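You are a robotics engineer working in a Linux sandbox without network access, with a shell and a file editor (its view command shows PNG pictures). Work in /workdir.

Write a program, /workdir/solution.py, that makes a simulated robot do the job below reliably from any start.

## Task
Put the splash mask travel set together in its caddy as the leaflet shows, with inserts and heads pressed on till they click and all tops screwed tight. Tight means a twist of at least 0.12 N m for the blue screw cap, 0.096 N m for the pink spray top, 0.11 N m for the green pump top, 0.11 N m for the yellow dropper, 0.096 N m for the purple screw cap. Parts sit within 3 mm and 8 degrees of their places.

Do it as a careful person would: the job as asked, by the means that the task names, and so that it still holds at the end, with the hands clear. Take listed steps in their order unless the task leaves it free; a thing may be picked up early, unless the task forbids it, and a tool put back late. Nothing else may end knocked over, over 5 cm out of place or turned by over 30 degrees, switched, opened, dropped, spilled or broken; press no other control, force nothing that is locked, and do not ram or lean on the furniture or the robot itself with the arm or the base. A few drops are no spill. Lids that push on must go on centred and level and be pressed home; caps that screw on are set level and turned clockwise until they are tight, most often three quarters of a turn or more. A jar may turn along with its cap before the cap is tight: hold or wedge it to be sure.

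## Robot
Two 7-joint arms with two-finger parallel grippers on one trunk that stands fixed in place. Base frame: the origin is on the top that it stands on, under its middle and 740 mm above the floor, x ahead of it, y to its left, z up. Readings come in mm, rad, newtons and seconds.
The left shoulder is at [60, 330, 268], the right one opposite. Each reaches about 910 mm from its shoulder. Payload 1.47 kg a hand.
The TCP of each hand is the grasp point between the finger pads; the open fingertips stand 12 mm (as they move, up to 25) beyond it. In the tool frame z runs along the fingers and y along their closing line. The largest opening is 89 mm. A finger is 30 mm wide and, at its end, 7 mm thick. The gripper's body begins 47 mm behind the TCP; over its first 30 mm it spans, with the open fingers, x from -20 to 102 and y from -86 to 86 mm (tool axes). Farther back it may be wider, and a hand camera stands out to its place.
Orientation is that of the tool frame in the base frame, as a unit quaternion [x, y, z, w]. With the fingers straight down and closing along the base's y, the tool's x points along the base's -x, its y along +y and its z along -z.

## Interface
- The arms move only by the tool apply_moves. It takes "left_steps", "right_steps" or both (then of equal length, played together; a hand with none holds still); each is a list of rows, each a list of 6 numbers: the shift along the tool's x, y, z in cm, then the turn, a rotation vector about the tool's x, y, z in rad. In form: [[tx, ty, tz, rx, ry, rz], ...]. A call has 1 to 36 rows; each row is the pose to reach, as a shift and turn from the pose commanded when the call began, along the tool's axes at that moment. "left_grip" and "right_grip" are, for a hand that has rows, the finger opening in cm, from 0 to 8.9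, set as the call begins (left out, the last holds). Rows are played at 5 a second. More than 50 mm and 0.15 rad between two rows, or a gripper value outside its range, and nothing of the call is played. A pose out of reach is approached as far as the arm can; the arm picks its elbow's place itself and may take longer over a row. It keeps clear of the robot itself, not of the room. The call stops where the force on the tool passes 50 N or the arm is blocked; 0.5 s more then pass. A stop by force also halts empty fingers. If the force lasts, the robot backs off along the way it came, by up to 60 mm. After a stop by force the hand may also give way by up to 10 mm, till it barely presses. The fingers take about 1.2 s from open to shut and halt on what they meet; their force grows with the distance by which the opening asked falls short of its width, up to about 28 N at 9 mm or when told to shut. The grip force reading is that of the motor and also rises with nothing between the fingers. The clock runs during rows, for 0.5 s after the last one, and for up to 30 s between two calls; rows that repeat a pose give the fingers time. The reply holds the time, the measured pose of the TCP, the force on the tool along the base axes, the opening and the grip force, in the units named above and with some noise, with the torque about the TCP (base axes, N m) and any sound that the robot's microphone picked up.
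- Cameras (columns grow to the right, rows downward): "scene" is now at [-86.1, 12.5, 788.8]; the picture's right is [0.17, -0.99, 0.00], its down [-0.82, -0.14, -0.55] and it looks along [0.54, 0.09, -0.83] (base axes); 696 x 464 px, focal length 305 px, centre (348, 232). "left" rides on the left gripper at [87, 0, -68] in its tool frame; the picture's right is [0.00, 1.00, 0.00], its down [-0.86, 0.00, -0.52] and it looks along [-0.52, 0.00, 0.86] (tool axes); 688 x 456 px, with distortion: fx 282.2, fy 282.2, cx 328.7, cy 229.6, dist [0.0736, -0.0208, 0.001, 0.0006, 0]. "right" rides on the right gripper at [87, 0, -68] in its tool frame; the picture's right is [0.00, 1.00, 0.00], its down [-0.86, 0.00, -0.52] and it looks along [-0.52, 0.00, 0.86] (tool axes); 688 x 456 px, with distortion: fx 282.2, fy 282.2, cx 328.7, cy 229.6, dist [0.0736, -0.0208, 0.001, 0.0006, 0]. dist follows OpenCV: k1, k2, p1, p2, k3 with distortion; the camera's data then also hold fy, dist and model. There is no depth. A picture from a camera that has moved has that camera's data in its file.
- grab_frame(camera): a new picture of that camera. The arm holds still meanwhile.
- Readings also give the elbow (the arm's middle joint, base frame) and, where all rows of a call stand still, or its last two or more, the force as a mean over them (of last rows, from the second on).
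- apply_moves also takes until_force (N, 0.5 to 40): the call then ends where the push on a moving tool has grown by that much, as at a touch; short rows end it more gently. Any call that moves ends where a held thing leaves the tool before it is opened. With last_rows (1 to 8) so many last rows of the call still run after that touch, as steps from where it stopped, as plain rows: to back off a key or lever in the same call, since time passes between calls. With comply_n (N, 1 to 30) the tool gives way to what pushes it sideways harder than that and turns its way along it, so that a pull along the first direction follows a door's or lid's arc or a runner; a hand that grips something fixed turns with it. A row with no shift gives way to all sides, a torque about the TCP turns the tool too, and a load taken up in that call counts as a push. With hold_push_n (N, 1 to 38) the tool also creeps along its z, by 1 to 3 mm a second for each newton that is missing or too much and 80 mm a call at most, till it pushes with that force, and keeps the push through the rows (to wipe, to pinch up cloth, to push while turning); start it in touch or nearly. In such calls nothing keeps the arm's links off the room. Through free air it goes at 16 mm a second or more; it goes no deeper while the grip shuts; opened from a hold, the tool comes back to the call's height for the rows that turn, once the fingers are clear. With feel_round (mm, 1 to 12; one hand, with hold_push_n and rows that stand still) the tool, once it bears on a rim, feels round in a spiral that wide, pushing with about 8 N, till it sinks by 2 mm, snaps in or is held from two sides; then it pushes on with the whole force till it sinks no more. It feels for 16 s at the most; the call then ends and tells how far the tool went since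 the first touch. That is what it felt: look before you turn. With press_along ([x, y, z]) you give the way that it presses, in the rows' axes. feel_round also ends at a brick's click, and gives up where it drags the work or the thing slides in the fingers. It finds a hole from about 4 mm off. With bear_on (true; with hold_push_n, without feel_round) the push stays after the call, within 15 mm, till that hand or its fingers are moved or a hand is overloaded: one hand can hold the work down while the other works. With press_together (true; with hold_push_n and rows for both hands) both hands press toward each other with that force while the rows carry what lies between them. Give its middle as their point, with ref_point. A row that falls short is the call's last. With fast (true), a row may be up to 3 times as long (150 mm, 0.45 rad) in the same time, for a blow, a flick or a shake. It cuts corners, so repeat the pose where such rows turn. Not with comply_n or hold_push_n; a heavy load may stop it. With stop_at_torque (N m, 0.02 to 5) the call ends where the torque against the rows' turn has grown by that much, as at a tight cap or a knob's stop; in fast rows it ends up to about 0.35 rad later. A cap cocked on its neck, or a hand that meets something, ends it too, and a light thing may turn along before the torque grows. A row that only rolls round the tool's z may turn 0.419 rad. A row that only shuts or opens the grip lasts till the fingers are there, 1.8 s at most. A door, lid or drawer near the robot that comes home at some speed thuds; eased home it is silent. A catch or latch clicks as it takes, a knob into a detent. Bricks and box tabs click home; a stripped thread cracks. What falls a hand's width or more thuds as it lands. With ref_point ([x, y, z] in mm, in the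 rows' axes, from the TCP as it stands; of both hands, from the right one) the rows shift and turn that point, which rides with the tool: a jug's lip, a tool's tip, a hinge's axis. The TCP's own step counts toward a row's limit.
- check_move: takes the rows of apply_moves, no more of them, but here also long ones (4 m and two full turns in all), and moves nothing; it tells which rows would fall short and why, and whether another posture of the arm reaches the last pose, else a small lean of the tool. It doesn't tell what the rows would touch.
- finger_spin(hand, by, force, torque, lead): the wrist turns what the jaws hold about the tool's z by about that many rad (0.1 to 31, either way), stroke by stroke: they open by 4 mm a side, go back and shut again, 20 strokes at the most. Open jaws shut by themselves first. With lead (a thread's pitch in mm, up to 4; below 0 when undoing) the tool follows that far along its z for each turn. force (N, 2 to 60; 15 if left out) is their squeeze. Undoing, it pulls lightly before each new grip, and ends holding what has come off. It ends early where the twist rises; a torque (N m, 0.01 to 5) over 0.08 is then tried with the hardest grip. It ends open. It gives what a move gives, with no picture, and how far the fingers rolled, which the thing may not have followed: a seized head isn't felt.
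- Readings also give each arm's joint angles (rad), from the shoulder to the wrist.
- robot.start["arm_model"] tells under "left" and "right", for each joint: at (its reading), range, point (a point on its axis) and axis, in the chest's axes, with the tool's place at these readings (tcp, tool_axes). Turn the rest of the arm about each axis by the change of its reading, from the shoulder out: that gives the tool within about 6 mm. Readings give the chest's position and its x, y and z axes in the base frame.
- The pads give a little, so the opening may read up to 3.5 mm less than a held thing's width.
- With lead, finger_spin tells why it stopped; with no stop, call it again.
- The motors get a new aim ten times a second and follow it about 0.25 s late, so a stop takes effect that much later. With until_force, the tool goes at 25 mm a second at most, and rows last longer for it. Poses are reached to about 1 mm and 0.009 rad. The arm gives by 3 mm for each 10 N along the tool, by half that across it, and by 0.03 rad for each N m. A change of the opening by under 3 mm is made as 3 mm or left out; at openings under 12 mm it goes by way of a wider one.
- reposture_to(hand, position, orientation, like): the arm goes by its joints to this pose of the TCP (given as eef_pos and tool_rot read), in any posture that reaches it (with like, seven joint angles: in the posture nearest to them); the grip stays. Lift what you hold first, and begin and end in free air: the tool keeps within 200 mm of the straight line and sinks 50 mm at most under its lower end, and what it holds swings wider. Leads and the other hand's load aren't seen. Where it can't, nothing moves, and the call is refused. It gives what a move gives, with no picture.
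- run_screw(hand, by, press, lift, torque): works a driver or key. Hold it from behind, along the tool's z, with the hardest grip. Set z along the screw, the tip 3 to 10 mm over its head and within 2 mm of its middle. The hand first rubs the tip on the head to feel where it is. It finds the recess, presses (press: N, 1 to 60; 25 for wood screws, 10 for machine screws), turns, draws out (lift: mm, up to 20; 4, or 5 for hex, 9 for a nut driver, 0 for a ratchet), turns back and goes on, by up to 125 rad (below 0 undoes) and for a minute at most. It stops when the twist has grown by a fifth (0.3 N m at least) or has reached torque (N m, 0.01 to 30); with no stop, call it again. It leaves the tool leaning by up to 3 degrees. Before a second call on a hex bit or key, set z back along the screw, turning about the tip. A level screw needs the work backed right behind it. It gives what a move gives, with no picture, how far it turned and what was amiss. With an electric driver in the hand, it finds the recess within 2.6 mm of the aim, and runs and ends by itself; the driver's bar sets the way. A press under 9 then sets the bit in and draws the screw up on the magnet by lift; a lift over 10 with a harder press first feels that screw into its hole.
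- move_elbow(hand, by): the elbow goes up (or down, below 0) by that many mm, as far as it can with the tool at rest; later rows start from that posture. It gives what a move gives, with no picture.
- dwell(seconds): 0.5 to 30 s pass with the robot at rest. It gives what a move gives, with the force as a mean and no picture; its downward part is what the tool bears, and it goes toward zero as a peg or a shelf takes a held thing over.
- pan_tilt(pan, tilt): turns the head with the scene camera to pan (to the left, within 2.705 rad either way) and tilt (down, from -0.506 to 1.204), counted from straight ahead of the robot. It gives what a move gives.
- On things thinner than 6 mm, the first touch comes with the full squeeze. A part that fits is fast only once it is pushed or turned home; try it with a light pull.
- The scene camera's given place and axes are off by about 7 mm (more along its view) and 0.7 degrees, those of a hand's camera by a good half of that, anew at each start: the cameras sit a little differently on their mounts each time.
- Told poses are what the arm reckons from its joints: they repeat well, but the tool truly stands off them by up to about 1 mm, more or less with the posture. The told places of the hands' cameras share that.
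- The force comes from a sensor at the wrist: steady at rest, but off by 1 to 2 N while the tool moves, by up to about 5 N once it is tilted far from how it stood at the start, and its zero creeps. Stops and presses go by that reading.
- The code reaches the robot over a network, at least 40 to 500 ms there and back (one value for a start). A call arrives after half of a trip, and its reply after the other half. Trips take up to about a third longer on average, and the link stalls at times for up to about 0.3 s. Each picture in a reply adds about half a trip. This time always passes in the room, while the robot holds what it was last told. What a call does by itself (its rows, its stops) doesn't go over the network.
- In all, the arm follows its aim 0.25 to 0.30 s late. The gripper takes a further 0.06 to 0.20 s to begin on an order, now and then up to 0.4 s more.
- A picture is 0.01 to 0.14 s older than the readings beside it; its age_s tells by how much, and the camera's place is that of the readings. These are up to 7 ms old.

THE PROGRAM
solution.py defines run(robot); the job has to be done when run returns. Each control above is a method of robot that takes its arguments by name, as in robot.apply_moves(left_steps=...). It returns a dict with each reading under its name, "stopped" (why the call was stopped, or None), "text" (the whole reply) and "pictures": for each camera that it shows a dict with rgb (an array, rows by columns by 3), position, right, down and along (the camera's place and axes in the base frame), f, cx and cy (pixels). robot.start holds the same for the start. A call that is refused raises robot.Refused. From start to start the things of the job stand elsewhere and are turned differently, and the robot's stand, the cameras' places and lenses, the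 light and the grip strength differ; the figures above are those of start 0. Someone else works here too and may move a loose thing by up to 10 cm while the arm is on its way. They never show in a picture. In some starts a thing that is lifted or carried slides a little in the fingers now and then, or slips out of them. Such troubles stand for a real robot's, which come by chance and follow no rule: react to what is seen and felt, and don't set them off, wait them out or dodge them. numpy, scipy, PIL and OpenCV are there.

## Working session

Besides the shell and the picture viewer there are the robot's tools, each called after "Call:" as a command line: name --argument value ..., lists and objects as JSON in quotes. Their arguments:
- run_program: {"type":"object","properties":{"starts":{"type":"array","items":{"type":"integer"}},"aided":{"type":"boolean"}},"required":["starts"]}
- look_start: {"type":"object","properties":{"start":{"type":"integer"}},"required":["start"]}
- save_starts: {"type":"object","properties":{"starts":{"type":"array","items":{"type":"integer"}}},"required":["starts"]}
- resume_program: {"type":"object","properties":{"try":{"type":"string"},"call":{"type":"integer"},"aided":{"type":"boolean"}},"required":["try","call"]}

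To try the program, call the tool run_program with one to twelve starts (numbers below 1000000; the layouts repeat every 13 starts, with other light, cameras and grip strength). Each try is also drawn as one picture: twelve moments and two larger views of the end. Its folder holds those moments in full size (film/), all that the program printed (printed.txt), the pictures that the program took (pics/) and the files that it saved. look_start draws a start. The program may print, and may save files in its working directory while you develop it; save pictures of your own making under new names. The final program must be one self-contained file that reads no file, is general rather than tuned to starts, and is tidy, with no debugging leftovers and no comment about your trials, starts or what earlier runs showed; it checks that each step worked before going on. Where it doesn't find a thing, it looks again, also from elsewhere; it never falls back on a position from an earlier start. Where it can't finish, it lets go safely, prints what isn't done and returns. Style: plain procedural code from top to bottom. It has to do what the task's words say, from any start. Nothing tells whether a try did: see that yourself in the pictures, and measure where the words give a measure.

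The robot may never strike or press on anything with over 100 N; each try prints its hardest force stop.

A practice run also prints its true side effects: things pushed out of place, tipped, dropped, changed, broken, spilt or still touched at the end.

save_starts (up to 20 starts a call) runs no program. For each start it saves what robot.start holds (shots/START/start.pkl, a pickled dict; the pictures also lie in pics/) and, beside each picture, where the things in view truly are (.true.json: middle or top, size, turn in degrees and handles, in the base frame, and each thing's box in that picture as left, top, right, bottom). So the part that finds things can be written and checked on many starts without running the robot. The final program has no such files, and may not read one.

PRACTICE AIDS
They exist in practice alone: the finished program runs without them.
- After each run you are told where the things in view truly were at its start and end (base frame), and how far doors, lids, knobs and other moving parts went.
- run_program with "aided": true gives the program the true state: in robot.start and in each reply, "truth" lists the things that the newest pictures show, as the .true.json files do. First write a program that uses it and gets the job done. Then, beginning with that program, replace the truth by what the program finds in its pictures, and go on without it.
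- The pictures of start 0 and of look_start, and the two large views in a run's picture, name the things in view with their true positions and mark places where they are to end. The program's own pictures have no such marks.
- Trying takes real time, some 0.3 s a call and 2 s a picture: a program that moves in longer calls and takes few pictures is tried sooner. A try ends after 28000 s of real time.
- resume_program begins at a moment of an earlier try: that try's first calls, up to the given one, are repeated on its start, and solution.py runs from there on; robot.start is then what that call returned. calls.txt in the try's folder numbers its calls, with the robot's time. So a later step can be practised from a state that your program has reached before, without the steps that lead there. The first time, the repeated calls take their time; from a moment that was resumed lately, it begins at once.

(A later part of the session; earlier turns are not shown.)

```bash
cd /workdir && cat src/b_vision.py
```

```text
# ---------------------------------------------------------------- pictures

# Per hand: the camera's shift and turn on its mount, the tool's lean, and the colour of white.
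MOUNT = {'left': np.zeros(8), 'right': np.zeros(8)}
WHITE = {'left': np.ones(3), 'right': np.ones(3)}


def turn(vector):
    return Rotation.from_rotvec(vector, degrees=True)


def fingertip(opening):
    """How far the fingertips stand beyond the TCP."""
    return np.sqrt(55.0 ** 2 - (opening / 2 - 9) ** 2) - 29.9


def make_view(picture, hand, tcp, tool, opening):
    return dict(hand=hand, rgb=picture['rgb'].astype(np.float32), tcp=tcp, tool=tool, opening=opening,
                eye=np.array(picture['position'], float), maps={}, known=[],
                axes=np.array([picture['right'], picture['down'], picture['along']], float),
                focal=np.array([picture['f'], picture['fy']]), dist=picture['dist'],
                centre=np.array([picture['cx'], picture['cy']]))


def project(view, points):
    """Pixel places of points given in the base frame."""
    mount = MOUNT[view['hand']]
    points = view['tcp'] + (points - view['tcp']) @ turn([mount[6], mount[7], 0]).as_matrix()
    seen = ((points - view['eye']) @ view['axes'].T - mount[:3]) @ turn(mount[3:6]).as_matrix()
    depth = np.maximum(seen[..., 2], 1.0)
    x, y = seen[..., 0] / depth, seen[..., 1] / depth
    k1, k2, p1, p2, k3 = view['dist']
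    r2 = np.minimum(x * x + y * y, 3.0)
    gain = 1 + r2 * (k1 + r2 * (k2 + r2 * k3))
    bent = np.stack([x * gain + 2 * p1 * x * y + p2 * (r2 + 2 * x * x),
                     y * gain + 2 * p2 * x * y + p1 * (r2 + 2 * y * y)], -1)
    return bent * view['focal'] + view['centre']


def sample(image, pixels):
    """Values of an image at a 2-D array of pixel places; NaN outside it."""
    pixels = np.clip(pixels, -9, 9999).astype(np.float32)
    return cv2.remap(image, pixels[..., 0], pixels[..., 1], cv2.INTER_LINEAR,
                     borderMode=cv2.BORDER_CONSTANT, borderValue=(np.nan,) * 3)


def masked(view):
    """The pixels that show the gripper's own fingers, or things known not to be the one sought."""
    mask = np.zeros(view['rgb'].shape[:2], np.uint8)
    for piece in view['known']:
        cv2.fillConvexPoly(mask, cv2.convexHull(project(view, piece).astype(np.int32)), 1)
    mask = cv2.dilate(mask, np.ones((5, 5)))
    gap, tip = view['opening'] / 2, fingertip(view['opening'])
    for side in (-1, 1):
        pad = [(gap - 0.5, tip + 1), (gap + 11, tip + 1), (gap - 0.5, tip - 70), (gap + 24, tip - 45)]
        linkage = [(gap + 8, tip - 42), (gap + 26, tip - 42), (gap, -50), (80, -50)]
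        for piece in (pad, linkage):
            corners = [(x, side * y, z) for x in (-16, 16) for y, z in piece]
            pixels = project(view, view['tcp'] + view['tool'].apply(corners))
            cv2.fillConvexPoly(mask, cv2.convexHull(pixels.astype(np.int32)), 1)
    return mask > 0


def likeness(view, colour):
    """Per pixel, from 0 to 1, how much it looks like that colour; NaN where it is masked."""
    if colour not in view['maps']:
        rgb = cv2.GaussianBlur(view['rgb'], (0, 0), 0.6) / WHITE[view['hand']].astype(np.float32)
        hue, saturation, value = cv2.split(cv2.cvtColor(rgb, cv2.COLOR_RGB2HSV))
        if colour in COLOURS:
            middle, half, soft, least = COLOURS[colour]
            hue += 25 * (saturation - 0.42)  # widens the gap between yellow and the rack's wood
            image = np.clip(0.5 + (half - np.abs((hue - middle + 180) % 360 - 180)) / soft, 0, 1)
            image *= np.clip(0.5 + (saturation - least) / 0.12, 0, 1) * np.clip(value / 15 - 1, 0, 1)
        else:
            image = value / np.percentile(value, 98)
            if colour == 'white':
                image = np.clip(2 * image - 0.8, 0, 1) * np.clip(2.5 - saturation / 0.1, 0, 1)
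            elif colour == 'dark':
                image = np.clip(3 * (1 - value / (cv2.blur(value, (61, 61)) + 1)), 0, 1)
        image[masked(view)] = np.nan
        view['maps'][colour] = image.astype(np.float32)
    return view['maps'][colour]


def find_edges(view, pixels, normals, reach, colour):
    """Along each normal, how far off the colour changes most from the inner to the outer one, and how much."""
    steps = np.arange(-reach - 1.5, reach + 1.6, 0.5)
    along = pixels[:, None] + normals[:, None] * steps[:, None]
    across = normals[:, None, ::-1] * [1, -1]
    profile = sum(sample(view['rgb'], along + across * side) for side in (-1, 0, 1)) / 3
    change = np.nan_to_num(profile[:, :-2] - profile[:, 2:])
    overall = np.ones((1, 1, 3)) if colour == 'white' else change.sum(1, keepdims=True)
    overall /= np.linalg.norm(overall, axis=2, keepdims=True) + 1e-9
    fall = np.linalg.norm(change, axis=2) if colour == 'steel' else (change * overall).sum(2)
    near = fall[:, 2:-2].argmax(1)[:, None] + np.arange(5)
    weights = np.maximum(np.take_along_axis(fall, near, 1), 0) ** 2 + 1e-9
    clear = np.isfinite(sample(likeness(view, 'steel'), along)).all(1)
    return (weights * steps[1:-1][near]).sum(1) / weights.sum(1), np.where(clear, fall.max(1), np.nan)


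def steep(view, points):
    """Whether the camera looks down on those points steeply enough to tell much about them."""
    ray = view['eye'] - points
    return np.hypot(ray[..., 0], ray[..., 1]) < 1.3 * ray[..., 2]


def floor_grid(xs, ys, z):
    return np.stack([*np.meshgrid(xs, ys, indexing='ij'), np.full((len(xs), len(ys)), z)], -1)


# ---------------------------------------------------------------- finding the caddy

TABLE_X, TABLE_Y = (200.0, 720.0), (-560.0, 560.0)
LEAFLET_FOOT = 270.0  # the leaflet leans back from this x toward the robot


def on_caddy(caddy, places, z):
    """Base-frame points of places (complex numbers) on a caddy at (x, y, yaw)."""
    flat = caddy[0] + 1j * caddy[1] + np.asarray(places) * np.exp(1j * np.radians(caddy[2]))
    return np.stack([flat.real, flat.imag, np.full(flat.shape, z)], -1)


def find_caddy(views):
    """Match the caddy's top, with its pockets, to the views laid flat. Gives (x, y, yaw) and a score."""
    xs, ys = np.arange(*TABLE_X, 3.0), np.arange(*TABLE_Y, 3.0)
    layers = np.array([sample(likeness(view, 'steel'), project(view, floor_grid(xs, ys, CADDY_TOP)))
                       for view in views])
    flat = (np.nansum(layers, 0) + 0.05) / (np.isfinite(layers).sum(0) + 0.1)
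    span = np.arange(-45, 46) * 3.0
    best = (None, -1.0)
    for yaw in range(0, 360, 3):
        place = (span[:, None] + 1j * span) * np.exp(-1j * np.radians(yaw))
        beyond = np.maximum(np.abs(place.real) - CADDY_HALF[0], np.abs(place.imag) - CADDY_HALF[1])
        top = beyond < 0
        for x, y in POCKETS.values():
            top &= np.maximum(np.abs(place.real - x), np.abs(place.imag - y)) > POCKET_HALF + 1
        scores = cv2.matchTemplate(flat.astype(np.float32), top.astype(np.float32), cv2.TM_CCOEFF_NORMED,
                                   mask=(beyond < 12).astype(np.float32))
        scores = np.nan_to_num(scores, nan=0, posinf=0, neginf=0)
        i, j = np.unravel_index(scores.argmax(), scores.shape)
        if scores[i, j] > best[1]:
            best = (np.array([xs[i + 45], ys[j + 45], yaw]), scores[i, j])
    return best


def fit_caddy(views, caddy, calibrate):
    """Fit the caddy's outline to one hand's views; with calibrate, also that hand's camera mount.

    Gives the caddy's (x, y, yaw) and the share of the edge points in view that fit.
    """
    hand = views[0]['hand']
    rim, outward = rounded_box(*CADDY_HALF, CADDY_CORNER)
    spread = np.r_[50, 50, 2, 0.3, [10, 10, 10, 2, 2, 2, 1, 1] if calibrate else []]
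    first = np.r_[caddy, 0.0, MOUNT[hand] if calibrate else []]

    def outline(state, grow=0.0):
        if calibrate:
            MOUNT[hand] = state[4:]
        return on_caddy(state, rim + outward * (state[3] + grow), CADDY_TOP)

    def misfit(state):
        points = outline(state)
        return np.concatenate([((project(view, points[use]) - found) * normals).sum(1)
                               for view, use, found, normals in edges] + [(state - first) / spread])

    state = first
    for reach in (18, 10, 5, 3, 2) if calibrate else (4, 2):
        points, edges, in_view = outline(state), [], 0
        for view in views:
            pixels = project(view, points)
            normals = (np.roll(pixels, -1, 0) - np.roll(pixels, 1, 0))[:, ::-1] * [1, -1]
            normals *= np.sign(((project(view, outline(state, 1.0)) - pixels) * normals).sum(1))[:, None]
            normals /= np.linalg.norm(normals, axis=1)[:, None] + 1e-9
            offsets, fall = find_edges(view, pixels, normals, reach, 'white')
            wall_hidden = ((view['eye'] - points) * (outline(state, 1.0) - points)).sum(1) < 0
            use = wall_hidden & (fall > 10)
            in_view += (wall_hidden & np.isfinite(fall)).sum()
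            edges.append((view, use, (pixels + normals * offsets[:, None])[use], normals[use]))
        state = least_squares(misfit, state, loss='cauchy', f_scale=reach / 8).x
    return state[:3], (np.abs(misfit(state)[:-len(state)]) < 0.6).sum() / max(in_view, 60)


def measure_white(views, caddy):
    """Take the camera's colour cast from the caddy's white top."""
    places = on_caddy(caddy, np.arange(-48, 49, 6)[:, None] + 1j * np.array([-44, 18, 78]), CADDY_TOP)
    white = np.nanmedian(np.concatenate([sample(view['rgb'], project(view, places)) for view in views]), (0, 1))
    WHITE[views[0]['hand']] = white / white.mean()


# ---------------------------------------------------------------- finding the parts

def silhouette(view, part, place, attitude):
    """Points on the visible outline of a part's coloured pieces, and their outward pixel normals."""
    hulls = []
    for piece in part['body'] + part['other']:
        corners = place + attitude.apply(piece)
        pixels = project(view, corners)
        order = cv2.convexHull(pixels.astype(np.float32), returnPoints=False)[:, 0]
        order = np.r_[order, order[0]]
        sides = np.diff(pixels[order], axis=0)
        lengths = np.linalg.norm(sides, axis=1) + 1e-9
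        hulls.append((corners[order], pixels[order[:-1]], sides[:, ::-1] * [1, -1] / lengths[:, None], lengths))
    points, normals = [], []
    for index, (corners, _, outward, lengths) in enumerate(hulls[:len(part['body'])]):
        ends = np.r_[0, np.cumsum(lengths)]
        marks = np.linspace(0, ends[-1], int(np.clip(ends[-1] / 2.5, 24, 90)), endpoint=False)
        spots = np.stack([np.interp(marks, ends, column) for column in corners.T], -1)
        pixels, free = project(view, spots), np.ones(len(marks), bool)
        for other, (_, starts, other_outward, _) in enumerate(hulls):
            if other != index:
                free &= ((pixels[:, None] - starts) * other_outward).sum(2).max(1) > 1.5
        points.append(spots[free])
        normals.append(outward[np.searchsorted(ends, marks, 'right') - 1][free])
    return np.concatenate(points), np.concatenate(normals)


def match(views, part, place, attitude, shifts=np.zeros((1, 3)), leeway=1.5, in_all=False):
    """How well the part's outline suits the views at each shift from that place: from 0 to 1.

    With in_all, every view is expected to show the part, so that a hidden outline counts against the pose.
    """
    total, count = np.zeros(len(shifts)), np.zeros(len(shifts))
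    for view in views:
        points, normals = silhouette(view, part, place, attitude)
        if len(points) and (steep(view, place) or len(views) == 1):
            image, pixels = likeness(view, part['colour']), project(view, points + shifts[:, None])
            if part['colour'] == 'steel':
                across, along = (np.abs(sample(image, pixels - way) - sample(image, pixels + way))
                                 for way in (normals, normals[:, ::-1] * [1, -1]))
                contrast = (across - along) / (across + along + 0.03)
            else:
                contrast = sample(image, pixels - leeway * normals) - sample(image, pixels + leeway * normals)
            total += np.nansum(contrast, 1) / len(points)
            count += np.isfinite(contrast).mean(1)
    return total / np.maximum(count, 0.9 * len(views) if in_all else 0.6 * min(len(views), 2))


def best_match(views, part, place, attitudes, span):
    """The best score, place and attitude within span of a place."""
    steps = np.arange(-span, span + 0.1, 1.5)
    shifts = floor_grid(steps, steps, 0.0).reshape(-1, 3)
    scores = np.array([match(views, part, place, attitude, shifts) for attitude in attitudes])
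    which, where = np.unravel_index(scores.argmax(), scores.shape)
    return scores[which, where], place + shifts[where], attitudes[which]


def refine(views, part, place, attitude, spread, axes=Rotation.identity()):
    """Fit the part's outline to the edges in the views.

    spread tells how far it may be expected to shift along and turn about the given axes.
    """
    def posed(state):
        return place + axes.apply(state[:3]), turn(axes.apply(state[3:6])) * attitude

    def misfit(free):
        at, turned = posed(free * spread)
        return np.concatenate([((project(view, at + turned.apply(spots)) - found) * normals).sum(1) + free[6]
                               for view, spots, found, normals in edges] + [free])

    spread, free = np.r_[spread, 1.0], np.zeros(7)
    for reach in (4, 2, 1.5):
        (at, turned), edges = posed(free * spread), []
        for view in views:
            points, normals = silhouette(view, part, at, turned)
            if len(points):
                pixels, steel = project(view, points), part['colour'] == 'steel'
                offsets, fall = find_edges(view, pixels, normals, reach, part['colour'])
                found = pixels + normals * offsets[:, None]
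                inner, outer = sample(likeness(view, part['colour']), found + np.multiply.outer([-2, 2], normals))
                use = (fall > 4) & (steel | (inner - outer > 0.25))
                edges.append((view, turned.inv().apply(points - at)[use], found[use], normals[use]))
        free = least_squares(misfit, free, loss='cauchy', f_scale=reach / 4).x
    return posed(free * spread)


def upright_attitudes(part):
    return [turn([0, 0, yaw]) for yaw in (range(0, 360 // part['turns'], 15) if part['turns'] else [0])]


def ring_evidence(flat, radius):
    """Per cell of a flat picture, how well its edges follow a circle round that cell."""
    slope_x, slope_y = np.gradient(cv2.GaussianBlur(flat, (0, 0), 0.7))
    slope = np.nan_to_num(slope_x + 1j * slope_y)
    heading = slope ** 2 / (np.abs(slope) ** 2 + 0.02 ** 2)
    span = np.arange(-int(radius) - 3, int(radius) + 4)
    offset = span[:, None] + 1j * span
    ring = np.exp(-(np.abs(offset) - radius) ** 2) * np.exp(2j * np.angle(offset))
    evidence = cv2.filter2D(heading.real, -1, ring.real) + cv2.filter2D(heading.imag, -1, ring.imag)
    return np.where(np.isfinite(flat), evidence / np.abs(ring).sum(), np.nan)


def candidates(views, part, heights):
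    """Places over the table where the views agree on the part's colour (or, for steel, its rim), the best first."""
    step, grids, maps = 1.5, [], []
    for z in heights:
        grid = floor_grid(np.arange(LEAFLET_FOOT, TABLE_X[1], step), np.arange(*TABLE_Y, step), z)
        layers = [np.where(steep(view, grid), sample(likeness(view, part['colour']), project(view, grid)), np.nan)
                  for view in views]
        if part['colour'] == 'steel':
            layers = [ring_evidence(layer, part['width'] / 2 / step) for layer in layers]
        agreed = np.nansum(layers, 0) / np.maximum(np.isfinite(layers).sum(0), min(len(views), 2))
        if part['colour'] != 'steel':
            size = (np.ptp(part['body'][0][:, 1]) / 4 + 1) / step
            agreed = cv2.GaussianBlur(agreed, (0, 0), size) - cv2.GaussianBlur(agreed, (0, 0), 2.5 * size)
        grids.append(grid)
        maps.append(agreed)
    maps = np.array(maps)
    peaks = (maps == cv2.dilate(maps.max(0), np.ones((11, 11)))) & (maps > 0.03)
    return np.array(grids)[peaks][np.argsort(-maps[peaks])]


def search(views, part, caddy):
    """The best score, place and attitude of a part that stands as laid out, anywhere outside the caddy."""
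    top = part['rest'] + part['body'][0][:, 2].max() - (0 if part['colour'] == 'steel' else 3)
    spots = [spot for spot in candidates(views, part, [top])
             if spot[0] > LEAFLET_FOOT + top / 3 and not over_caddy(caddy, spot)]
    found = [best_match(views, part, np.r_[spot[:2], part['rest']], upright_attitudes(part), 9) for spot in spots[:8]]
    return max(found, key=lambda result: result[0], default=(0.0, None, None))


def over_caddy(caddy, point):
    inside = turn([0, 0, -caddy[2]]).apply([point[0] - caddy[0], point[1] - caddy[1], 0])
    return abs(inside[0]) < CADDY_HALF[0] and abs(inside[1]) < CADDY_HALF[1]


# ---------------------------------------------------------------- finding a part that has fallen

def cube(half, step):
    steps = np.arange(-half, half + 0.1, step)
    return np.stack(np.meshgrid(steps, steps, steps), -1).reshape(-1, 3)


def whole(part):
    """The part as it shows when nothing hides it."""
    return dict(part, body=part['body'] + part['sunk'])


def patch_middle(views, part, spot):
    """The middle of the space round a spot where the views agree on the part's colour."""
    reach = np.linalg.norm(np.ptp(np.vstack(part['body']), axis=0)) / 2 + 6
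    offsets = cube(reach, reach / 12)
    offsets = offsets[np.linalg.norm(offsets, axis=1) < reach]
    for _ in range(0 if part['colour'] == 'steel' else 4):
        seen = np.array([sample(likeness(view, part['colour']), project(view, (spot + offsets)[None]))[0]
                         for view in views])
        weights = (np.nansum(seen, 0) / np.maximum(np.isfinite(seen).sum(0), len(views) - 1)) ** 6 + 1e-9
        spot = spot + np.average(offsets, 0, weights)
    return spot


def right_way_round(views, part, place, attitude):
    """Evidence that the part's ends are as this pose has them, and not swapped."""
    if part['marks']:
        return 0.5 * match(views, dict(colour='steel', body=part['marks'], other=[]), place, attitude)[0]
    low, high = part['body'][0].min(0), part['body'][0].max(0)
    circle, votes = np.exp(2j * np.pi * np.arange(16) / 16), [0.0]
    for z, outward in ((low[2], -1), (high[2], 1)) if 'bore' in part else ():
        rings = complex(*(low + high)[:2] / 2) + np.outer([part['bore'], part['bore'] + high[0] - low[0]], circle) / 4
        points = place + attitude.apply(np.c_[rings.real.ravel(), rings.imag.ravel(), np.full(32, z)])
        for view in views:
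            ray = view['eye'] - points[0]
            if outward * attitude.apply([0, 0, 1]) @ ray > 0.3 * np.linalg.norm(ray):
                hole, rim = np.median(sample(view['rgb'], project(view, points.reshape(2, 16, 3))).max(2), 1)
                votes.append(-outward * np.clip(0.8 - hole / (rim + 1), -0.2, 0.2))
    return np.nanmean(votes)


def fit_any_way(views, part, spot):
    """The best score, place and attitude of a part near a spot, whichever way it lies."""
    shape, shifts, found = whole(part), cube(9, 3), []
    points = np.vstack(shape['body'])
    middle, spot = (points.min(0) + points.max(0)) / 2, patch_middle(views, shape, spot)
    along = np.outer([0, 15, 30] if part['turns'] == 4 else [0], [0, 0, 1])  # a bottle's label hides its upper half
    rolls = {1: range(0, 360, 45), 2: (0, 90)}.get(part['turns'], [0])
    for tilt in np.linspace(0, 180, 9):
        tries = [(spot + attitude.apply(offset - middle), attitude) for offset in along for roll in rolls
                 for attitude in [Rotation.from_euler('ZYZ', [heading, tilt, roll], degrees=True)
                                  for heading in range(0, 360, 15)]]
        scores = np.array([match(views, shape, place, attitude, shifts, 3.0, True) for place, attitude in tries])
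        which, where = np.unravel_index(scores.argmax(), scores.shape)
        centre = tries[which][0] + tries[which][1].apply(middle) + shifts[where]
        for attitude in (tries[which][1], tries[which][1] * turn([0, 180, 0])):
            place = centre - attitude.apply(middle)
            for _ in range(3):
                place, attitude = refine(views, shape, place, attitude, [5, 5, 5, 10, 10, 10])
            score = match(views, shape, place, attitude, in_all=True)[0]
            hint = right_way_round(views, part, place, attitude)
            found.append((score + hint + 0.02 * attitude.apply([0, 0, 1])[2], score, place, attitude))
    return max(found, key=lambda result: result[0])[1:]
```

```bash
cd /workdir && cat src/c_motion.py
```

```text
# ---------------------------------------------------------------- moving the arms

SIDE, OTHER = {'left': 1, 'right': -1}, {'left': 'right', 'right': 'left'}
SHOULDER_X, SHOULDER_Y, CAMERA_AHEAD = 60.0, 330.0, 87.0
SHOULDER_TURN = 0.8  # rad; turned this far, the upper arm keeps off the leaflet and the wall behind the robot
GIVE, BOW = 0.55, 0.18  # mm for each N of a downward push: how far the arm yields upward, and away from its shoulder
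X, Y, Z = np.eye(3)
STILL = [0.0] * 6
LINK = {}  # the robot, its latest readings and what it has heard
AIM = {}   # per hand: the pose last commanded, from which the rows of a move count


def call(control, **arguments):
    reply = getattr(LINK['robot'], control)(**arguments)
    if 'left_eef_pos' in reply:
        LINK['readings'] = reply
        LINK['clicked'] |= 'snap' in reply['text']
    return reply


def read(hand, what):
    return np.array(LINK['readings'][f'{hand}_{what}'], float)


def pose(hand):
    return read(hand, 'eef_pos'), Rotation.from_quat(read(hand, 'tool_rot'))


def push_of(hand):
    return -read(hand, 'force') @ pose(hand)[1].apply(Z)


def look(hand):
    picture = call('grab_frame', camera=hand)['pictures'][hand]
    return make_view(picture, hand, *pose(hand), float(read(hand, 'opening')))


def down(yaw):
    """Fingers straight down; at yaw 0 the camera is on the robot's side, at 180 on the far side."""
    return turn([0, 0, yaw]) * turn([0, 180, 0])


def yaw_of(attitude):
    x, y, _ = attitude.apply([1, 0, 0])
    return np.degrees(np.arctan2(y, x))


def wrap(angle, period=360):
    return (angle + period / 2) % period - period / 2


def bearing(hand, position):
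    """The inward turn of the arm about its shoulder, in rad."""
    return np.arctan2(SHOULDER_Y - SIDE[hand] * position[1], position[0] - SHOULDER_X)


def wrist_angle(hand, position, tool):
    return wrap(bearing(hand, position) + SIDE[hand] * np.radians(yaw_of(tool)), 2 * np.pi)


def posture(hand, position, tool):
    """Joint angles that reach a pose with the shoulder turned clear."""
    model = LINK['robot'].start['arm_model'][hand]
    chain = list(zip(model['at'], np.array(model['point']), np.array(model['axis'])))
    shoulder = max(SHOULDER_TURN, bearing(hand, position) + 0.4)

    def misfit(angles):
        tcp, attitude = np.array(model['tcp']), Rotation.from_matrix(np.transpose(model['tool_axes']))
        for angle, (at, point, axis) in zip(angles[::-1], chain[::-1]):
            joint = Rotation.from_rotvec(axis * (angle - at))
            tcp, attitude = point + joint.apply(tcp - point), joint * attitude
        return np.r_[tcp + LINK['readings']['chest position'] - position,
                     200 * (attitude * tool.inv()).as_rotvec(), 20 * (angles[0] - shoulder), angles[1]]

    (low, high), fits = np.transpose(model['range']), []
    for roll in (wrist_angle(hand, position, tool), -2.2, 2.2):
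        guess = [shoulder, -0.3, bearing(hand, position) - shoulder, 2.2, 0.0, 1.2, roll]
        fits.append(least_squares(misfit, np.clip(guess, low + 0.2, high - 0.2), bounds=(low + 0.1, high - 0.1),
                                  max_nfev=30))
        if fits[-1].cost < 2:
            break
    return min(fits, key=lambda fit: fit.cost).x


def play(hand, rows, opening=None, **options):
    """Play rows on one hand and keep track of its commanded pose."""
    if opening is not None:
        options[f'{hand}_grip'] = min(opening, 89.0) / 10
    rows = np.array(rows, float)
    reply = call('apply_moves', **{f'{hand}_steps': rows.tolist()}, **options)
    position, tool = AIM[hand]
    position, tool = position + tool.apply(10 * rows[-1, :3]), tool * Rotation.from_rotvec(rows[-1, 3:])
    if reply['stopped'] or 'hold_push_n' in options:
        give = 0.0 if reply['stopped'] else GIVE * push_of(hand)
        position += tool.apply(Z) * ((pose(hand)[0] - position) @ tool.apply(Z) + give)
    AIM[hand] = pose(hand) if 'measured one' in (reply['stopped'] or '') else (position, tool)
    return reply


def set_opening(hand, opening):
    play(hand, [STILL], opening)


def move(hand, position, tool=None, step=40.0, **options):
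    """Go to a pose on a straight line."""
    here, now = AIM[hand]
    shift = now.inv().apply(np.asarray(position, float) - here)
    twist = np.zeros(3) if tool is None else (now.inv() * tool).as_rotvec()
    count = int(np.clip(np.ceil(max(np.linalg.norm(shift) / step, np.linalg.norm(twist) / 0.13)), 1, 36))
    return play(hand, np.outer(np.arange(1, count + 1) / count, np.r_[shift / 10, twist]), **options)


def advance(hand, position):
    """Go along the fingers to a position, or until something is touched twice over. Gives the way that is left."""
    for _ in range(2):
        if not move(hand, position, step=5, until_force=8)['stopped']:
            break
    return (position - pose(hand)[0]) @ AIM[hand][1].apply(Z)


def back_off(hand, distance):
    position, tool = AIM[hand]
    move(hand, position - tool.apply(Z) * distance)


def above(position, tool, height):
    """The point at that height from which the fingers point at a position."""
    return position + tool.apply(Z) * (height - position[2]) / tool.apply(Z)[2]


def rise(hand, height):
    here, _ = AIM[hand]
    if here[2] < height - 1:
        move(hand, [here[0], here[1], height])


def travel(hand, position, tool):
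    """Go to a pose through free air."""
    position = np.array(position, float)
    rise(hand, min(position[2], 240.0))
    try:
        reply = call('reposture_to', hand=hand, position=position.tolist(), orientation=tool.as_quat().tolist(),
                     like=posture(hand, position, tool).tolist())
        AIM[hand] = pose(hand) if reply['stopped'] else (position, tool)
    except LINK['robot'].Refused:
        move(hand, position, tool)


def carry(hand, position, tool):
    """Take a held part across on a straight line at an easy pace, and only then turn the hand."""
    rise(hand, position[2])
    if not move(hand, position)['stopped']:
        if (tool * AIM[hand][1].inv()).magnitude() < 0.3:
            move(hand, position, tool)
        else:
            travel(hand, position, tool)


def park(hand):
    spot = np.array([400.0, SIDE[hand] * 400.0, 280.0])
    if np.linalg.norm(AIM[hand][0] - spot) > 10:
        travel(hand, spot, down(180))


def unload(hand):
    """Take back the give of the arm, so that it does not spring forward once the fingers open."""
    if push_of(hand) > 3:
        back_off(hand, 0.9 * GIVE * push_of(hand))


def press(hand, push):
    """Push straight down with that force, then ease off."""
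    position, tool = AIM[hand]
    inward = [SHOULDER_X, SIDE[hand] * SHOULDER_Y, position[2]] - position
    shift = tool.inv().apply(inward) * BOW * push / np.linalg.norm(inward)
    play(hand, np.outer([0.4, 0.8, 1, 1, 1, 1], np.r_[shift / 10, 0, 0, 0]), hold_push_n=push)
    move(hand, np.r_[position[:2], pose(hand)[0][2]], step=4)
```

```bash
cd /workdir && cat src/d_job.py
```

```text
# ---------------------------------------------------------------- what is where

CADDY = {}     # per hand: the caddy's (x, y, yaw) as that arm reckons it
WHERE = {}     # per part: its place and attitude as last known
FIXTURES = []  # points on the upper edges of the caddy and the rack
LEAFLET = np.array([(LEAFLET_FOOT - 0.62 * z, y, z) for y in range(-300, 300, 10) for z in range(0, 270, 10)])
FOUND, STILL_THERE = 0.33, 0.24  # the least scores at which a part counts as seen: anywhere, or where it was


def survey(reach):
    """Pictures of the whole work area from both hands, that far ahead of the robot."""
    views = []
    for hand in SIDE:
        for y in (110.0, 270.0, 400.0):
            travel(hand, [reach, SIDE[hand] * y, 280.0], down(180))
            views.append(look(hand))
        park(hand)
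    return views


def calibrate(hand, caddy, views):
    """Circle the caddy with one hand, to learn its camera's mount and the caddy's exact place."""
    views = [view for view in views if view['hand'] == hand and steep(view, np.r_[caddy[:2], CADDY_TOP])]
    for height in (180.0, 210.0):
        for yaw, back in ((180, 20), (270, 70), (90, 0), (SIDE[hand] * 10, 45)):
            tool = down(yaw)
            travel(hand, np.r_[caddy[:2], height] - tool.apply([back, 0, 0]), tool)
            views.append(look(hand))
        MOUNT[hand] = np.zeros(8)
        CADDY[hand], agreement = fit_caddy(views, caddy, True)
        if agreement > 0.75:
            measure_white(views, CADDY[hand])
            break
    park(hand)
    return agreement > 0.75


def find_everything():
    """Find the caddy and the parts. Tells whether the caddy was found."""
    views = []
    for hand in SIDE:
        set_opening(hand, 89)
        park(hand)
    for reach in (440.0, 540.0, 360.0):
        views += survey(reach)
        caddy, score = find_caddy(views)
        if score > 0.55 and all(calibrate(hand, caddy, views) for hand in SIDE):
            break
    else:
        return False
    caddy = CADDY['left']
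    pockets = [complex(*pocket) + rounded_box(POCKET_HALF, POCKET_HALF, 1)[0] for pocket in POCKETS.values()]
    FIXTURES.append(on_caddy(caddy, np.concatenate([rounded_box(*CADDY_HALF, CADDY_CORNER)[0]] + pockets), CADDY_TOP))
    for view in views:
        view['maps'].clear()
    for name, part in PARTS.items():
        score, place, attitude = search(views, part, caddy)
        if score > FOUND:
            WHERE[name] = place, attitude
            if part['rest'] > MAT_TOP:
                FIXTURES.append(on_caddy([*place[:2], caddy[2]], rounded_box(31, 31, 3)[0], RACK_TOP))
    return True


def nearer_hand(place):
    return 'left' if place[1] > CADDY['left'][1] else 'right'


def surface(part):
    return np.vstack(part['body'] + part['other'] + part['sunk'] + part['marks'])


def obstacles(name=None):
    """Surface points of everything on the mat but that part."""
    return np.vstack([place + attitude.apply(surface(PARTS[other]))
                      for other, (place, attitude) in WHERE.items() if other != name] + FIXTURES)


def tcp_over(part):
    """How far the TCP is above the origin of a part that it holds by the top."""
    return Z * (part['grip'] + fingertip(part['width']))


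def safe_height(name=None):
    """A TCP height at which the hand, with that part in it, clears everything."""
    below = tcp_over(PARTS[name])[2] + PARTS[name]['hang'] if name else 25.0
    return obstacles(name)[:, 2].max() + 18 + below


def tilt_of(attitude):
    return np.degrees(np.arccos(np.clip(attitude.apply(Z)[2], -1, 1)))


def look_round(hand, spot):
    """Views of a spot from four sides."""
    views = []
    for side in (-135, -45, 45, 135):
        tool = down(180 + side - SIDE[hand] * np.degrees(bearing(hand, spot)))
        position = np.r_[spot[:2], max(safe_height(), 165.0)] + tool.apply(40 * X)
        travel(hand, np.maximum(position, [LEAFLET_FOOT + 40, -np.inf, 0]), tool)
        views.append(look(hand))
    return views


def look_again(name):
    """Search everywhere for a part that has been moved or has fallen. Tells whether it was found."""
    part = PARTS[name]
    known = [place + attitude.apply(piece) for other, (place, attitude) in WHERE.items()
             for piece in PARTS[other]['body'] + PARTS[other]['other']]
    for hand in SIDE:
        park(hand)
        set_opening(hand, 89)
    views = [dict(view, known=known) for view in survey(380.0) + survey(520.0)]
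    for spot in candidates(views, part, np.arange(MAT_TOP + 6, 125, 8))[:4]:
        hand = nearer_hand(spot)
        park(OTHER[hand])
        views = [dict(view, known=known) for view in look_round(hand, spot)]
        score, place, attitude = fit_any_way(views, part, spot)
        if score > FOUND:
            levels = np.r_[part['rest'], part['seat'], part['hang'] + np.array([MAT_TOP, CADDY_TOP, RACK_TOP])]
            level = levels[np.abs(levels - place[2]).argmin()]
            if tilt_of(attitude) < 8 and abs(level - place[2]) < 5:
                place, attitude = np.r_[place[:2], level], turn(Z * yaw_of(attitude))
            WHERE[name] = place, attitude
            return True
    return False


# ---------------------------------------------------------------- choosing a grip

# A grip is the fingertips' place and the tool's attitude in the part's frame, and the width between the fingers.

def top_grips(part):
    """The grips in which a part can be fitted."""
    return [(Z * part['grip'], down(yaw), part['width'])
            for yaw in range(0, 360, {0: 30, 4: 90}.get(part['turns'], 180))]


def by_the_top(grip):
    return tilt_of(grip[1]) > 179


def low_grips(part):
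    """Grips on the lower end of a part, which leave its top free for the other hand."""
    points = surface(part)
    points = points[points[:, 2] < part['hold']]
    middle, grips = np.r_[points[:, :2].mean(0), part['hold']], []
    for roll in range(0, 360, 90 if part['turns'] > 1 else 15):
        for pitch in (68, 90, 112, 180):
            lean = turn(Z * roll) * turn(Y * pitch)
            tips = middle + lean.apply([{90: 15, 180: 0}.get(pitch, 17), 0, -6 * (pitch < 180)])
            grips += [(tips, lean * down(yaw), np.ptp(points @ lean.apply(Y))) for yaw in (0, 180)]
    return grips


def grip_pose(name, grip, back=0.0):
    """The TCP's pose for a grip on a part, drawn back along the fingers by so much."""
    (place, attitude), (tips, grasp, width) = WHERE[name], grip
    tool = attitude * grasp
    return place + attitude.apply(tips) - tool.apply(Z) * (fingertip(width) + back), tool


def gripper_boxes(opening):
    """The gripper as boxes that reach backward: how far behind the fingertips, least x, most x, most |y|."""
    gap = opening / 2
    return ((-1, -15, 15, gap + 10), (34, -17, 17, gap + 20), (44, -19, 19, gap + 34),
            (66, -38, 38, 62), (66, 0, 102, 45))


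def clearance(points, position, tool, opening):
    """The sideways room round the gripper as it comes along its fingers to that pose."""
    x, y, z = tool.inv().apply(points - position).T
    return min(np.hypot(np.maximum(np.maximum(back - x, x - front), 0),
                        np.maximum(np.abs(y) - side, 0))[fingertip(opening) - z > behind].min(initial=99.0)
               for behind, back, front, side in gripper_boxes(opening))


def ease(hand, position, tool):
    """How well a pose from above suits the arm: little turning, and the wrist far from its limits."""
    strain = max(abs(wrist_angle(hand, position, tool)) - 2.3, 0)
    return -abs(yaw_of(tool)) / 200 - abs(wrap(yaw_of(tool) - yaw_of(AIM[hand][1]))) / 500 - 30 * strain


def choose_grip(hand, name):
    """The grip with the most room for a part on the table; by its top, unless it leans too far for that."""
    part, (place, attitude) = PARTS[name], WHERE[name]
    points = np.vstack([obstacles(name), LEAFLET])
    floor = (place + attitude.apply(surface(part)))[:, 2].min()

    def worth(grip):
        position, tool = grip_pose(name, grip)
        corners = position + tool.apply([(x, y * (grip[2] / 2 + 10), 25) for x in (-15, 15) for y in (-1, 1)])
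        lean, askew = 180 - tilt_of(tool), abs(wrap(tilt_of(grip[1]), 90))
        return (min(clearance(points, position, tool, grip[2] + 14), 10) + ease(hand, position, tool)
                - 2 * max(floor - corners[:, 2].min() - 2, 0) - lean / 10 - max(lean - 35, 0) - askew / 6)

    return max(top_grips(part) if tilt_of(attitude) < 40 else low_grips(part), key=worth)


# ---------------------------------------------------------------- picking a part up

MEETING = np.array([430.0, 0.0, 270.0])  # where one hand passes a part to the other
EMPTY = 1.5  # shut fingers that read a smaller opening hold nothing


def holding(hand, width):
    return abs(read(hand, 'opening') - width) < min(3.5, 0.6 * width)


def locate(views, name, shape, span):
    """Correct a part's pose by the views. Tells whether the last of them shows it within span of where it was."""
    place, attitude = WHERE[name]
    standing = tilt_of(attitude) < 0.01
    attitudes = [attitude] + (upright_attitudes(shape) if standing and span > 10 else [])
    score, place, attitude = best_match(views[-1:], shape, place, attitudes, span)
    if score > STILL_THERE:
        spread = [5, 5, 0, 0, 0, 10 * (shape['turns'] > 0)] if standing else [2, 2, 1, 2, 2, 2]
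        WHERE[name] = refine(views, shape, place, attitude, spread)
    return score > STILL_THERE


def close_on(hand, name, grip, views):
    """Come up to a part along the fingers, look at it from close by and grip it. Gives the grip as it came out."""
    part, (tips, grasp, width) = PARTS[name], grip
    clear = ((tips - surface(part)) @ grasp.apply(Z)).max() + 3
    set_opening(hand, width + 14)
    if advance(hand, grip_pose(name, grip, clear + 5)[0]) > 2:
        return None
    if tilt_of(WHERE[name][1]) > 0.01:
        shape, span = whole(part), 3
    else:
        shape, span = (RACK_SLOT, 7.5) if name == 'spatula' else (part, 1.5)
    if not locate(views + [look(hand)], name, shape, span):
        return None
    move(hand, *grip_pose(name, grip, clear))
    target, tool = grip_pose(name, grip)
    if advance(hand, target) > (2.5 if by_the_top(grip) else 7):
        return None
    unload(hand)
    set_opening(hand, 0)
    if not holding(hand, width):
        set_opening(hand, width + 14)
        return None
    return tips - grasp.apply(Z) * ((target - pose(hand)[0]) @ tool.apply(Z)), grasp, width


def pick(hand, name):
    """Look at a part from above, take it and lift it. Gives the grip on it, or None."""
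    part, (place, attitude) = PARTS[name], WHERE[name]
    tool = down(yaw_of(grip_pose(name, choose_grip(hand, name))[1]) + 180)
    position = np.r_[place[:2], safe_height()] - tool.apply(CAMERA_AHEAD * X)
    travel(hand, np.maximum(position, [LEAFLET_FOOT - 20, -np.inf, 0]), tool)
    if read(hand, 'opening') < part['width'] + 30:
        set_opening(hand, part['width'] + 36)
    views = [look(hand)]
    if tilt_of(attitude) < 0.01 and not locate(views, name, part, 18):
        return None
    grip = choose_grip(hand, name)
    position, tool = grip_pose(name, grip)
    travel(hand, above(position, tool, safe_height()), tool)
    grip = close_on(hand, name, grip, views)
    move(hand, above(*AIM[hand], safe_height(name if grip else None)))
    return grip


def choose_take(taker, name, grip):
    """The top grip for a part that the other hand holds out: clear of that hand, and across it where that fits."""
    position, tool = pose(OTHER[taker])
    boxes = [np.mgrid[back:front:9j, -side:side:9j, -behind - 15:25 - behind:3j].reshape(3, -1).T
             for behind, back, front, side in gripper_boxes(grip[2])[1:]]
    points = position + tool.apply(np.vstack(boxes))
    square = abs(wrap(tilt_of(grip[1]), 90)) < 1

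    def worth(take):
        place, attitude = grip_pose(name, take)
        across = abs(attitude.apply(X) @ tool.apply(Y))
        strain = max(abs(posture(taker, place, attitude)[6]) - 2.3, 0)
        return min(clearance(points, place, attitude, take[2] + 14), 5) + (2 if square else -2) * across - 10 * strain

    return max(top_grips(PARTS[name]), key=worth)


def hand_over(giver, name, grip):
    """Hold a fallen part out for the other hand to take by its top. Gives the hand that then has it, and its grip."""
    taker, part, (tips, grasp, width) = OTHER[giver], PARTS[name], grip
    levels = [turn(X * SIDE[giver] * 90) * turn(Z * SIDE[giver] * roll) for roll in (-90, 90)]
    if holding(giver, width):
        carry(giver, MEETING + Y * SIDE[giver] * 20, min(levels, key=lambda tool: round(tilt_of(tool * grasp.inv()))))
    if not holding(giver, width):
        return giver, grip
    position, tool = pose(giver)
    attitude = tool * grasp.inv()
    WHERE[name] = position + tool.apply(Z) * fingertip(width) - attitude.apply(tips), attitude
    take = choose_take(taker, name, grip)
    position, tool = grip_pose(name, take, surface(part)[:, 2].max() - part['grip'] + 80)
    travel(taker, position - tool.apply(40 * X), tool)
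    views = [look(taker)]
    move(taker, position)
    take = close_on(taker, name, take, views) if locate(views, name, whole(part), 4.5) else None
    keeper, empty = (taker, giver) if take else (giver, taker)
    set_opening(empty, read(empty, 'opening') + 16)
    back_off(empty, 100)
    park(empty)
    travel(keeper, MEETING, down(180))
    return keeper, take or grip


def let_go(hand, width):
    unload(hand)
    set_opening(hand, width + 8)
    move(hand, above(*AIM[hand], safe_height()))


def free_spot(hand, name):
    """The place on that hand's side of the mat that is farthest from everything."""
    places = np.arange(-70, 71, 20)[:, None] + 1j * SIDE[hand] * np.arange(140, 301, 20)
    taken = obstacles(name)[:, :2]
    return max(on_caddy(CADDY[hand], places.ravel(), MAT_TOP),
               key=lambda spot: np.linalg.norm(taken - spot[:2], axis=1).min())


def put_down(hand, name, position, tool):
    """Set a held part down gently."""
    carry(hand, above(position, tool, safe_height(name)), tool)
    advance(hand, above(position, tool, MAT_TOP + 25))
    let_go(hand, read(hand, 'opening'))


# ---------------------------------------------------------------- fitting a part

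# Sideways steps with which to feel for a mouth, as complex numbers.
NUDGES = [radius * np.exp(2j * np.pi * (step + radius) / count)
          for radius, count in ((1.2, 5), (2.4, 9)) for step in range(count)]
# Per way of fitting: how far above its seat a part first bears, and how much higher still it counts as in.
PROUD, SLACK = {'stand': 0, 'press': 2, 'screw': 4}, {'stand': 16, 'press': 3.3, 'screw': 5}


def seated(hand, name):
    """A part's place and attitude once it is fitted."""
    part, caddy = PARTS[name], CADDY[hand]
    return on_caddy(caddy, complex(*part['spot']), float(part['seat'])), turn(Z * (caddy[2] + part.get('heading', 0)))


def fitting_tool(hand, name, grip):
    """The hand's attitude for fitting a part: wound up for a screw top, else with room to spare."""
    part, (place, attitude) = PARTS[name], seated(hand, name)
    position = place + tcp_over(part)
    if part['how'] == 'screw':
        return down(180 + np.degrees(2.6 - SIDE[hand] * bearing(hand, position)))
    yaw = yaw_of(attitude) + (yaw_of(grip[1]) + 180 if part['turns'] else 0)
    tools, points = [down(yaw + spin) for spin in range(0, 360, 360 // (part['turns'] or 4))], obstacles(name)
    return max(tools, key=lambda tool: min(clearance(points, position, tool, part['width'] + 8), 4)
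               + ease(hand, position, tool))


def lower(hand, part, target):
    """Bring the held part down until the TCP is at target, feeling round where it is caught on the way.

    Tells whether it got there.
    """
    slack, nudges, middle = SLACK[part['how']], list(NUDGES), target
    move(hand, np.r_[target[:2], part['mouth'] + part['hang'] + slack + 4] + tcp_over(part))
    left = advance(hand, target - 3 * Z) - 3
    while left > slack and nudges and holding(hand, part['width']):
        nudge = nudges.pop(0)
        target = middle + [nudge.real, nudge.imag, 0]
        rise(hand, target[2] + left + 2.5)
        move(hand, target + Z * (left + 2.5))
        before, left = left, advance(hand, target - 3 * Z) - 3
        if left < before - 4:
            nudges, middle = list(NUDGES), target
    return left <= slack and holding(hand, part['width'])


def press_home(hand, name):
    """Press the held part on till it clicks; with the shut fingertips, if it needs more than the grip passes on."""
    press(hand, 15)
    if not LINK['clicked']:
        part, (place, attitude) = PARTS[name], seated(hand, name)
        top = place + attitude.apply(np.r_[part['body'][0][:, :2].mean(0), surface(part)[:, 2].max()])
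        set_opening(hand, part['width'] + 8)
        rise(hand, top[2] + 35)
        set_opening(hand, 0)
        move(hand, top + 35 * Z)
        advance(hand, top + fingertip(0) * Z)
        for push in (22, 29, 36):
            if not LINK['clicked']:
                press(hand, push)
        back_off(hand, 5)
    return LINK['clicked']


def screw_tight(hand, part):
    """Turn the top clockwise, stroke by stroke, until it holds well over the twist asked for."""
    turned, stroke, near, preload = 0.0, 0.0, 0, 1.5
    idle, (axis, tool) = read(hand, 'torque')[2], AIM[hand]
    while turned < 17 and holding(hand, part['width']):
        if stroke > 5.1:
            height = pose(hand)[0][2]
            move(hand, np.r_[AIM[hand][0][:2], height])
            set_opening(hand, part['width'] + 8)
            play(hand, [[0, 0, 0, 0, 0, -stroke * (i + 1) / 14] for i in range(14)])
            move(hand, np.r_[axis[:2], height], tool)
            set_opening(hand, 0)
            stroke = 0.0
        before = pose(hand)[1]
        if near:
            reply = play(hand, [[0, 0, 0.002, 0, 0, 0.05]] * 2)
        else:
            count = int(min(13, np.ceil((5.2 - stroke) / 0.2), max(1, (8.7 - turned) // 0.2) if turned < 8.5 else 13))
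            angles = np.arange(1, count + 1) * (0.2 if turned < 8.5 else 0.1)
            rows = [[0, 0, (preload + angle * 2.7 / 6.28) / 10, 0, 0, angle] for angle in angles]
            reply, preload = play(hand, rows, stop_at_torque=0.08), 0.0
        done = (before.inv() * pose(hand)[1]).as_rotvec()[2]
        turned, stroke = turned + done, stroke + done
        twist = read(hand, 'torque')[2] - idle
        if near and twist > 1.45 * part['tight']:
            if turned < 5:  # tight too soon, so it sits askew: undo it
                play(hand, [[0, 0, -0.2 * share, 0, 0, -stroke * share] for share in np.arange(1, 27) / 26])
            return turned >= 5
        near = 5 if reply['stopped'] and not near else (near if twist > 0.05 else max(near - 1, 0))
    return False


def fit_part(hand, name, grip):
    """Carry the held part to its place, fit it and let go. Tells whether it is fitted; if not, the hand stays shut."""
    part = PARTS[name]
    goal, width = seated(hand, name)[0], part['width']
    if holding(hand, width):
        carry(hand, np.r_[goal[:2], safe_height(name)], fitting_tool(hand, name, grip))
    if not holding(hand, width):
        return False
    LINK['clicked'] = False
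    target = goal + tcp_over(part) + Z * (6 if name == 'pink hood' else PROUD[part['how']])
    placed = lower(hand, part, target)
    if part['how'] != 'stand' and read(hand, 'opening') < EMPTY:  # it slipped out right over its place
        let_go(hand, width + 6)
        placed = advance(hand, target) < 2.5
        set_opening(hand, 0)
    fitted = placed and holding(hand, width)
    if fitted and part['how'] != 'stand':
        fitted = press_home(hand, name) if part['how'] == 'press' else screw_tight(hand, part)
    if fitted:
        WHERE[name] = seated(hand, name)
        let_go(hand, width)
    else:
        rise(hand, safe_height(name))
    return fitted


def stands_there(hand, name):
    """Whether a picture shows the part where it was let go."""
    place, attitude = WHERE[name]
    return best_match([look(hand)], PARTS[name], place, [attitude], 6)[0] > STILL_THERE


def do_part(name):
    """Put one part in its place, finding it anew whenever a step fails. Tells whether it is there."""
    part = PARTS[name]
    for _ in range(6):
        if name not in WHERE and not look_again(name):
            continue
        place, attitude = WHERE[name]
        hand = nearer_hand(place)
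        if part['how'] == 'stand' and tilt_of(attitude) < 8 and np.linalg.norm(place - seated(hand, name)[0]) < 5:
            return True
        park(OTHER[hand])
        grip = pick(hand, name)
        if grip:
            resting_place = grip_pose(name, grip)
            if not by_the_top(grip):
                hand, grip = hand_over(hand, name, grip)
                resting_place = free_spot(hand, name), down(180)
            if by_the_top(grip) and fit_part(hand, name, grip):
                if part['how'] != 'stand' or stands_there(hand, name):
                    return True
            elif read(hand, 'opening') > EMPTY:
                put_down(hand, name, *resting_place)
        del WHERE[name]
    return False


def run(robot):
    LINK.update(robot=robot, readings=robot.start, clicked=False)
    AIM.update({hand: pose(hand) for hand in SIDE})
    to_do = list(PARTS)
    if find_everything():
        while to_do and do_part(to_do[0]):
            to_do.pop(0)
    for hand in SIDE:
        park(hand)
    print('Not done: ' + ', '.join(to_do) if to_do else 'The travel set is put together.')
```

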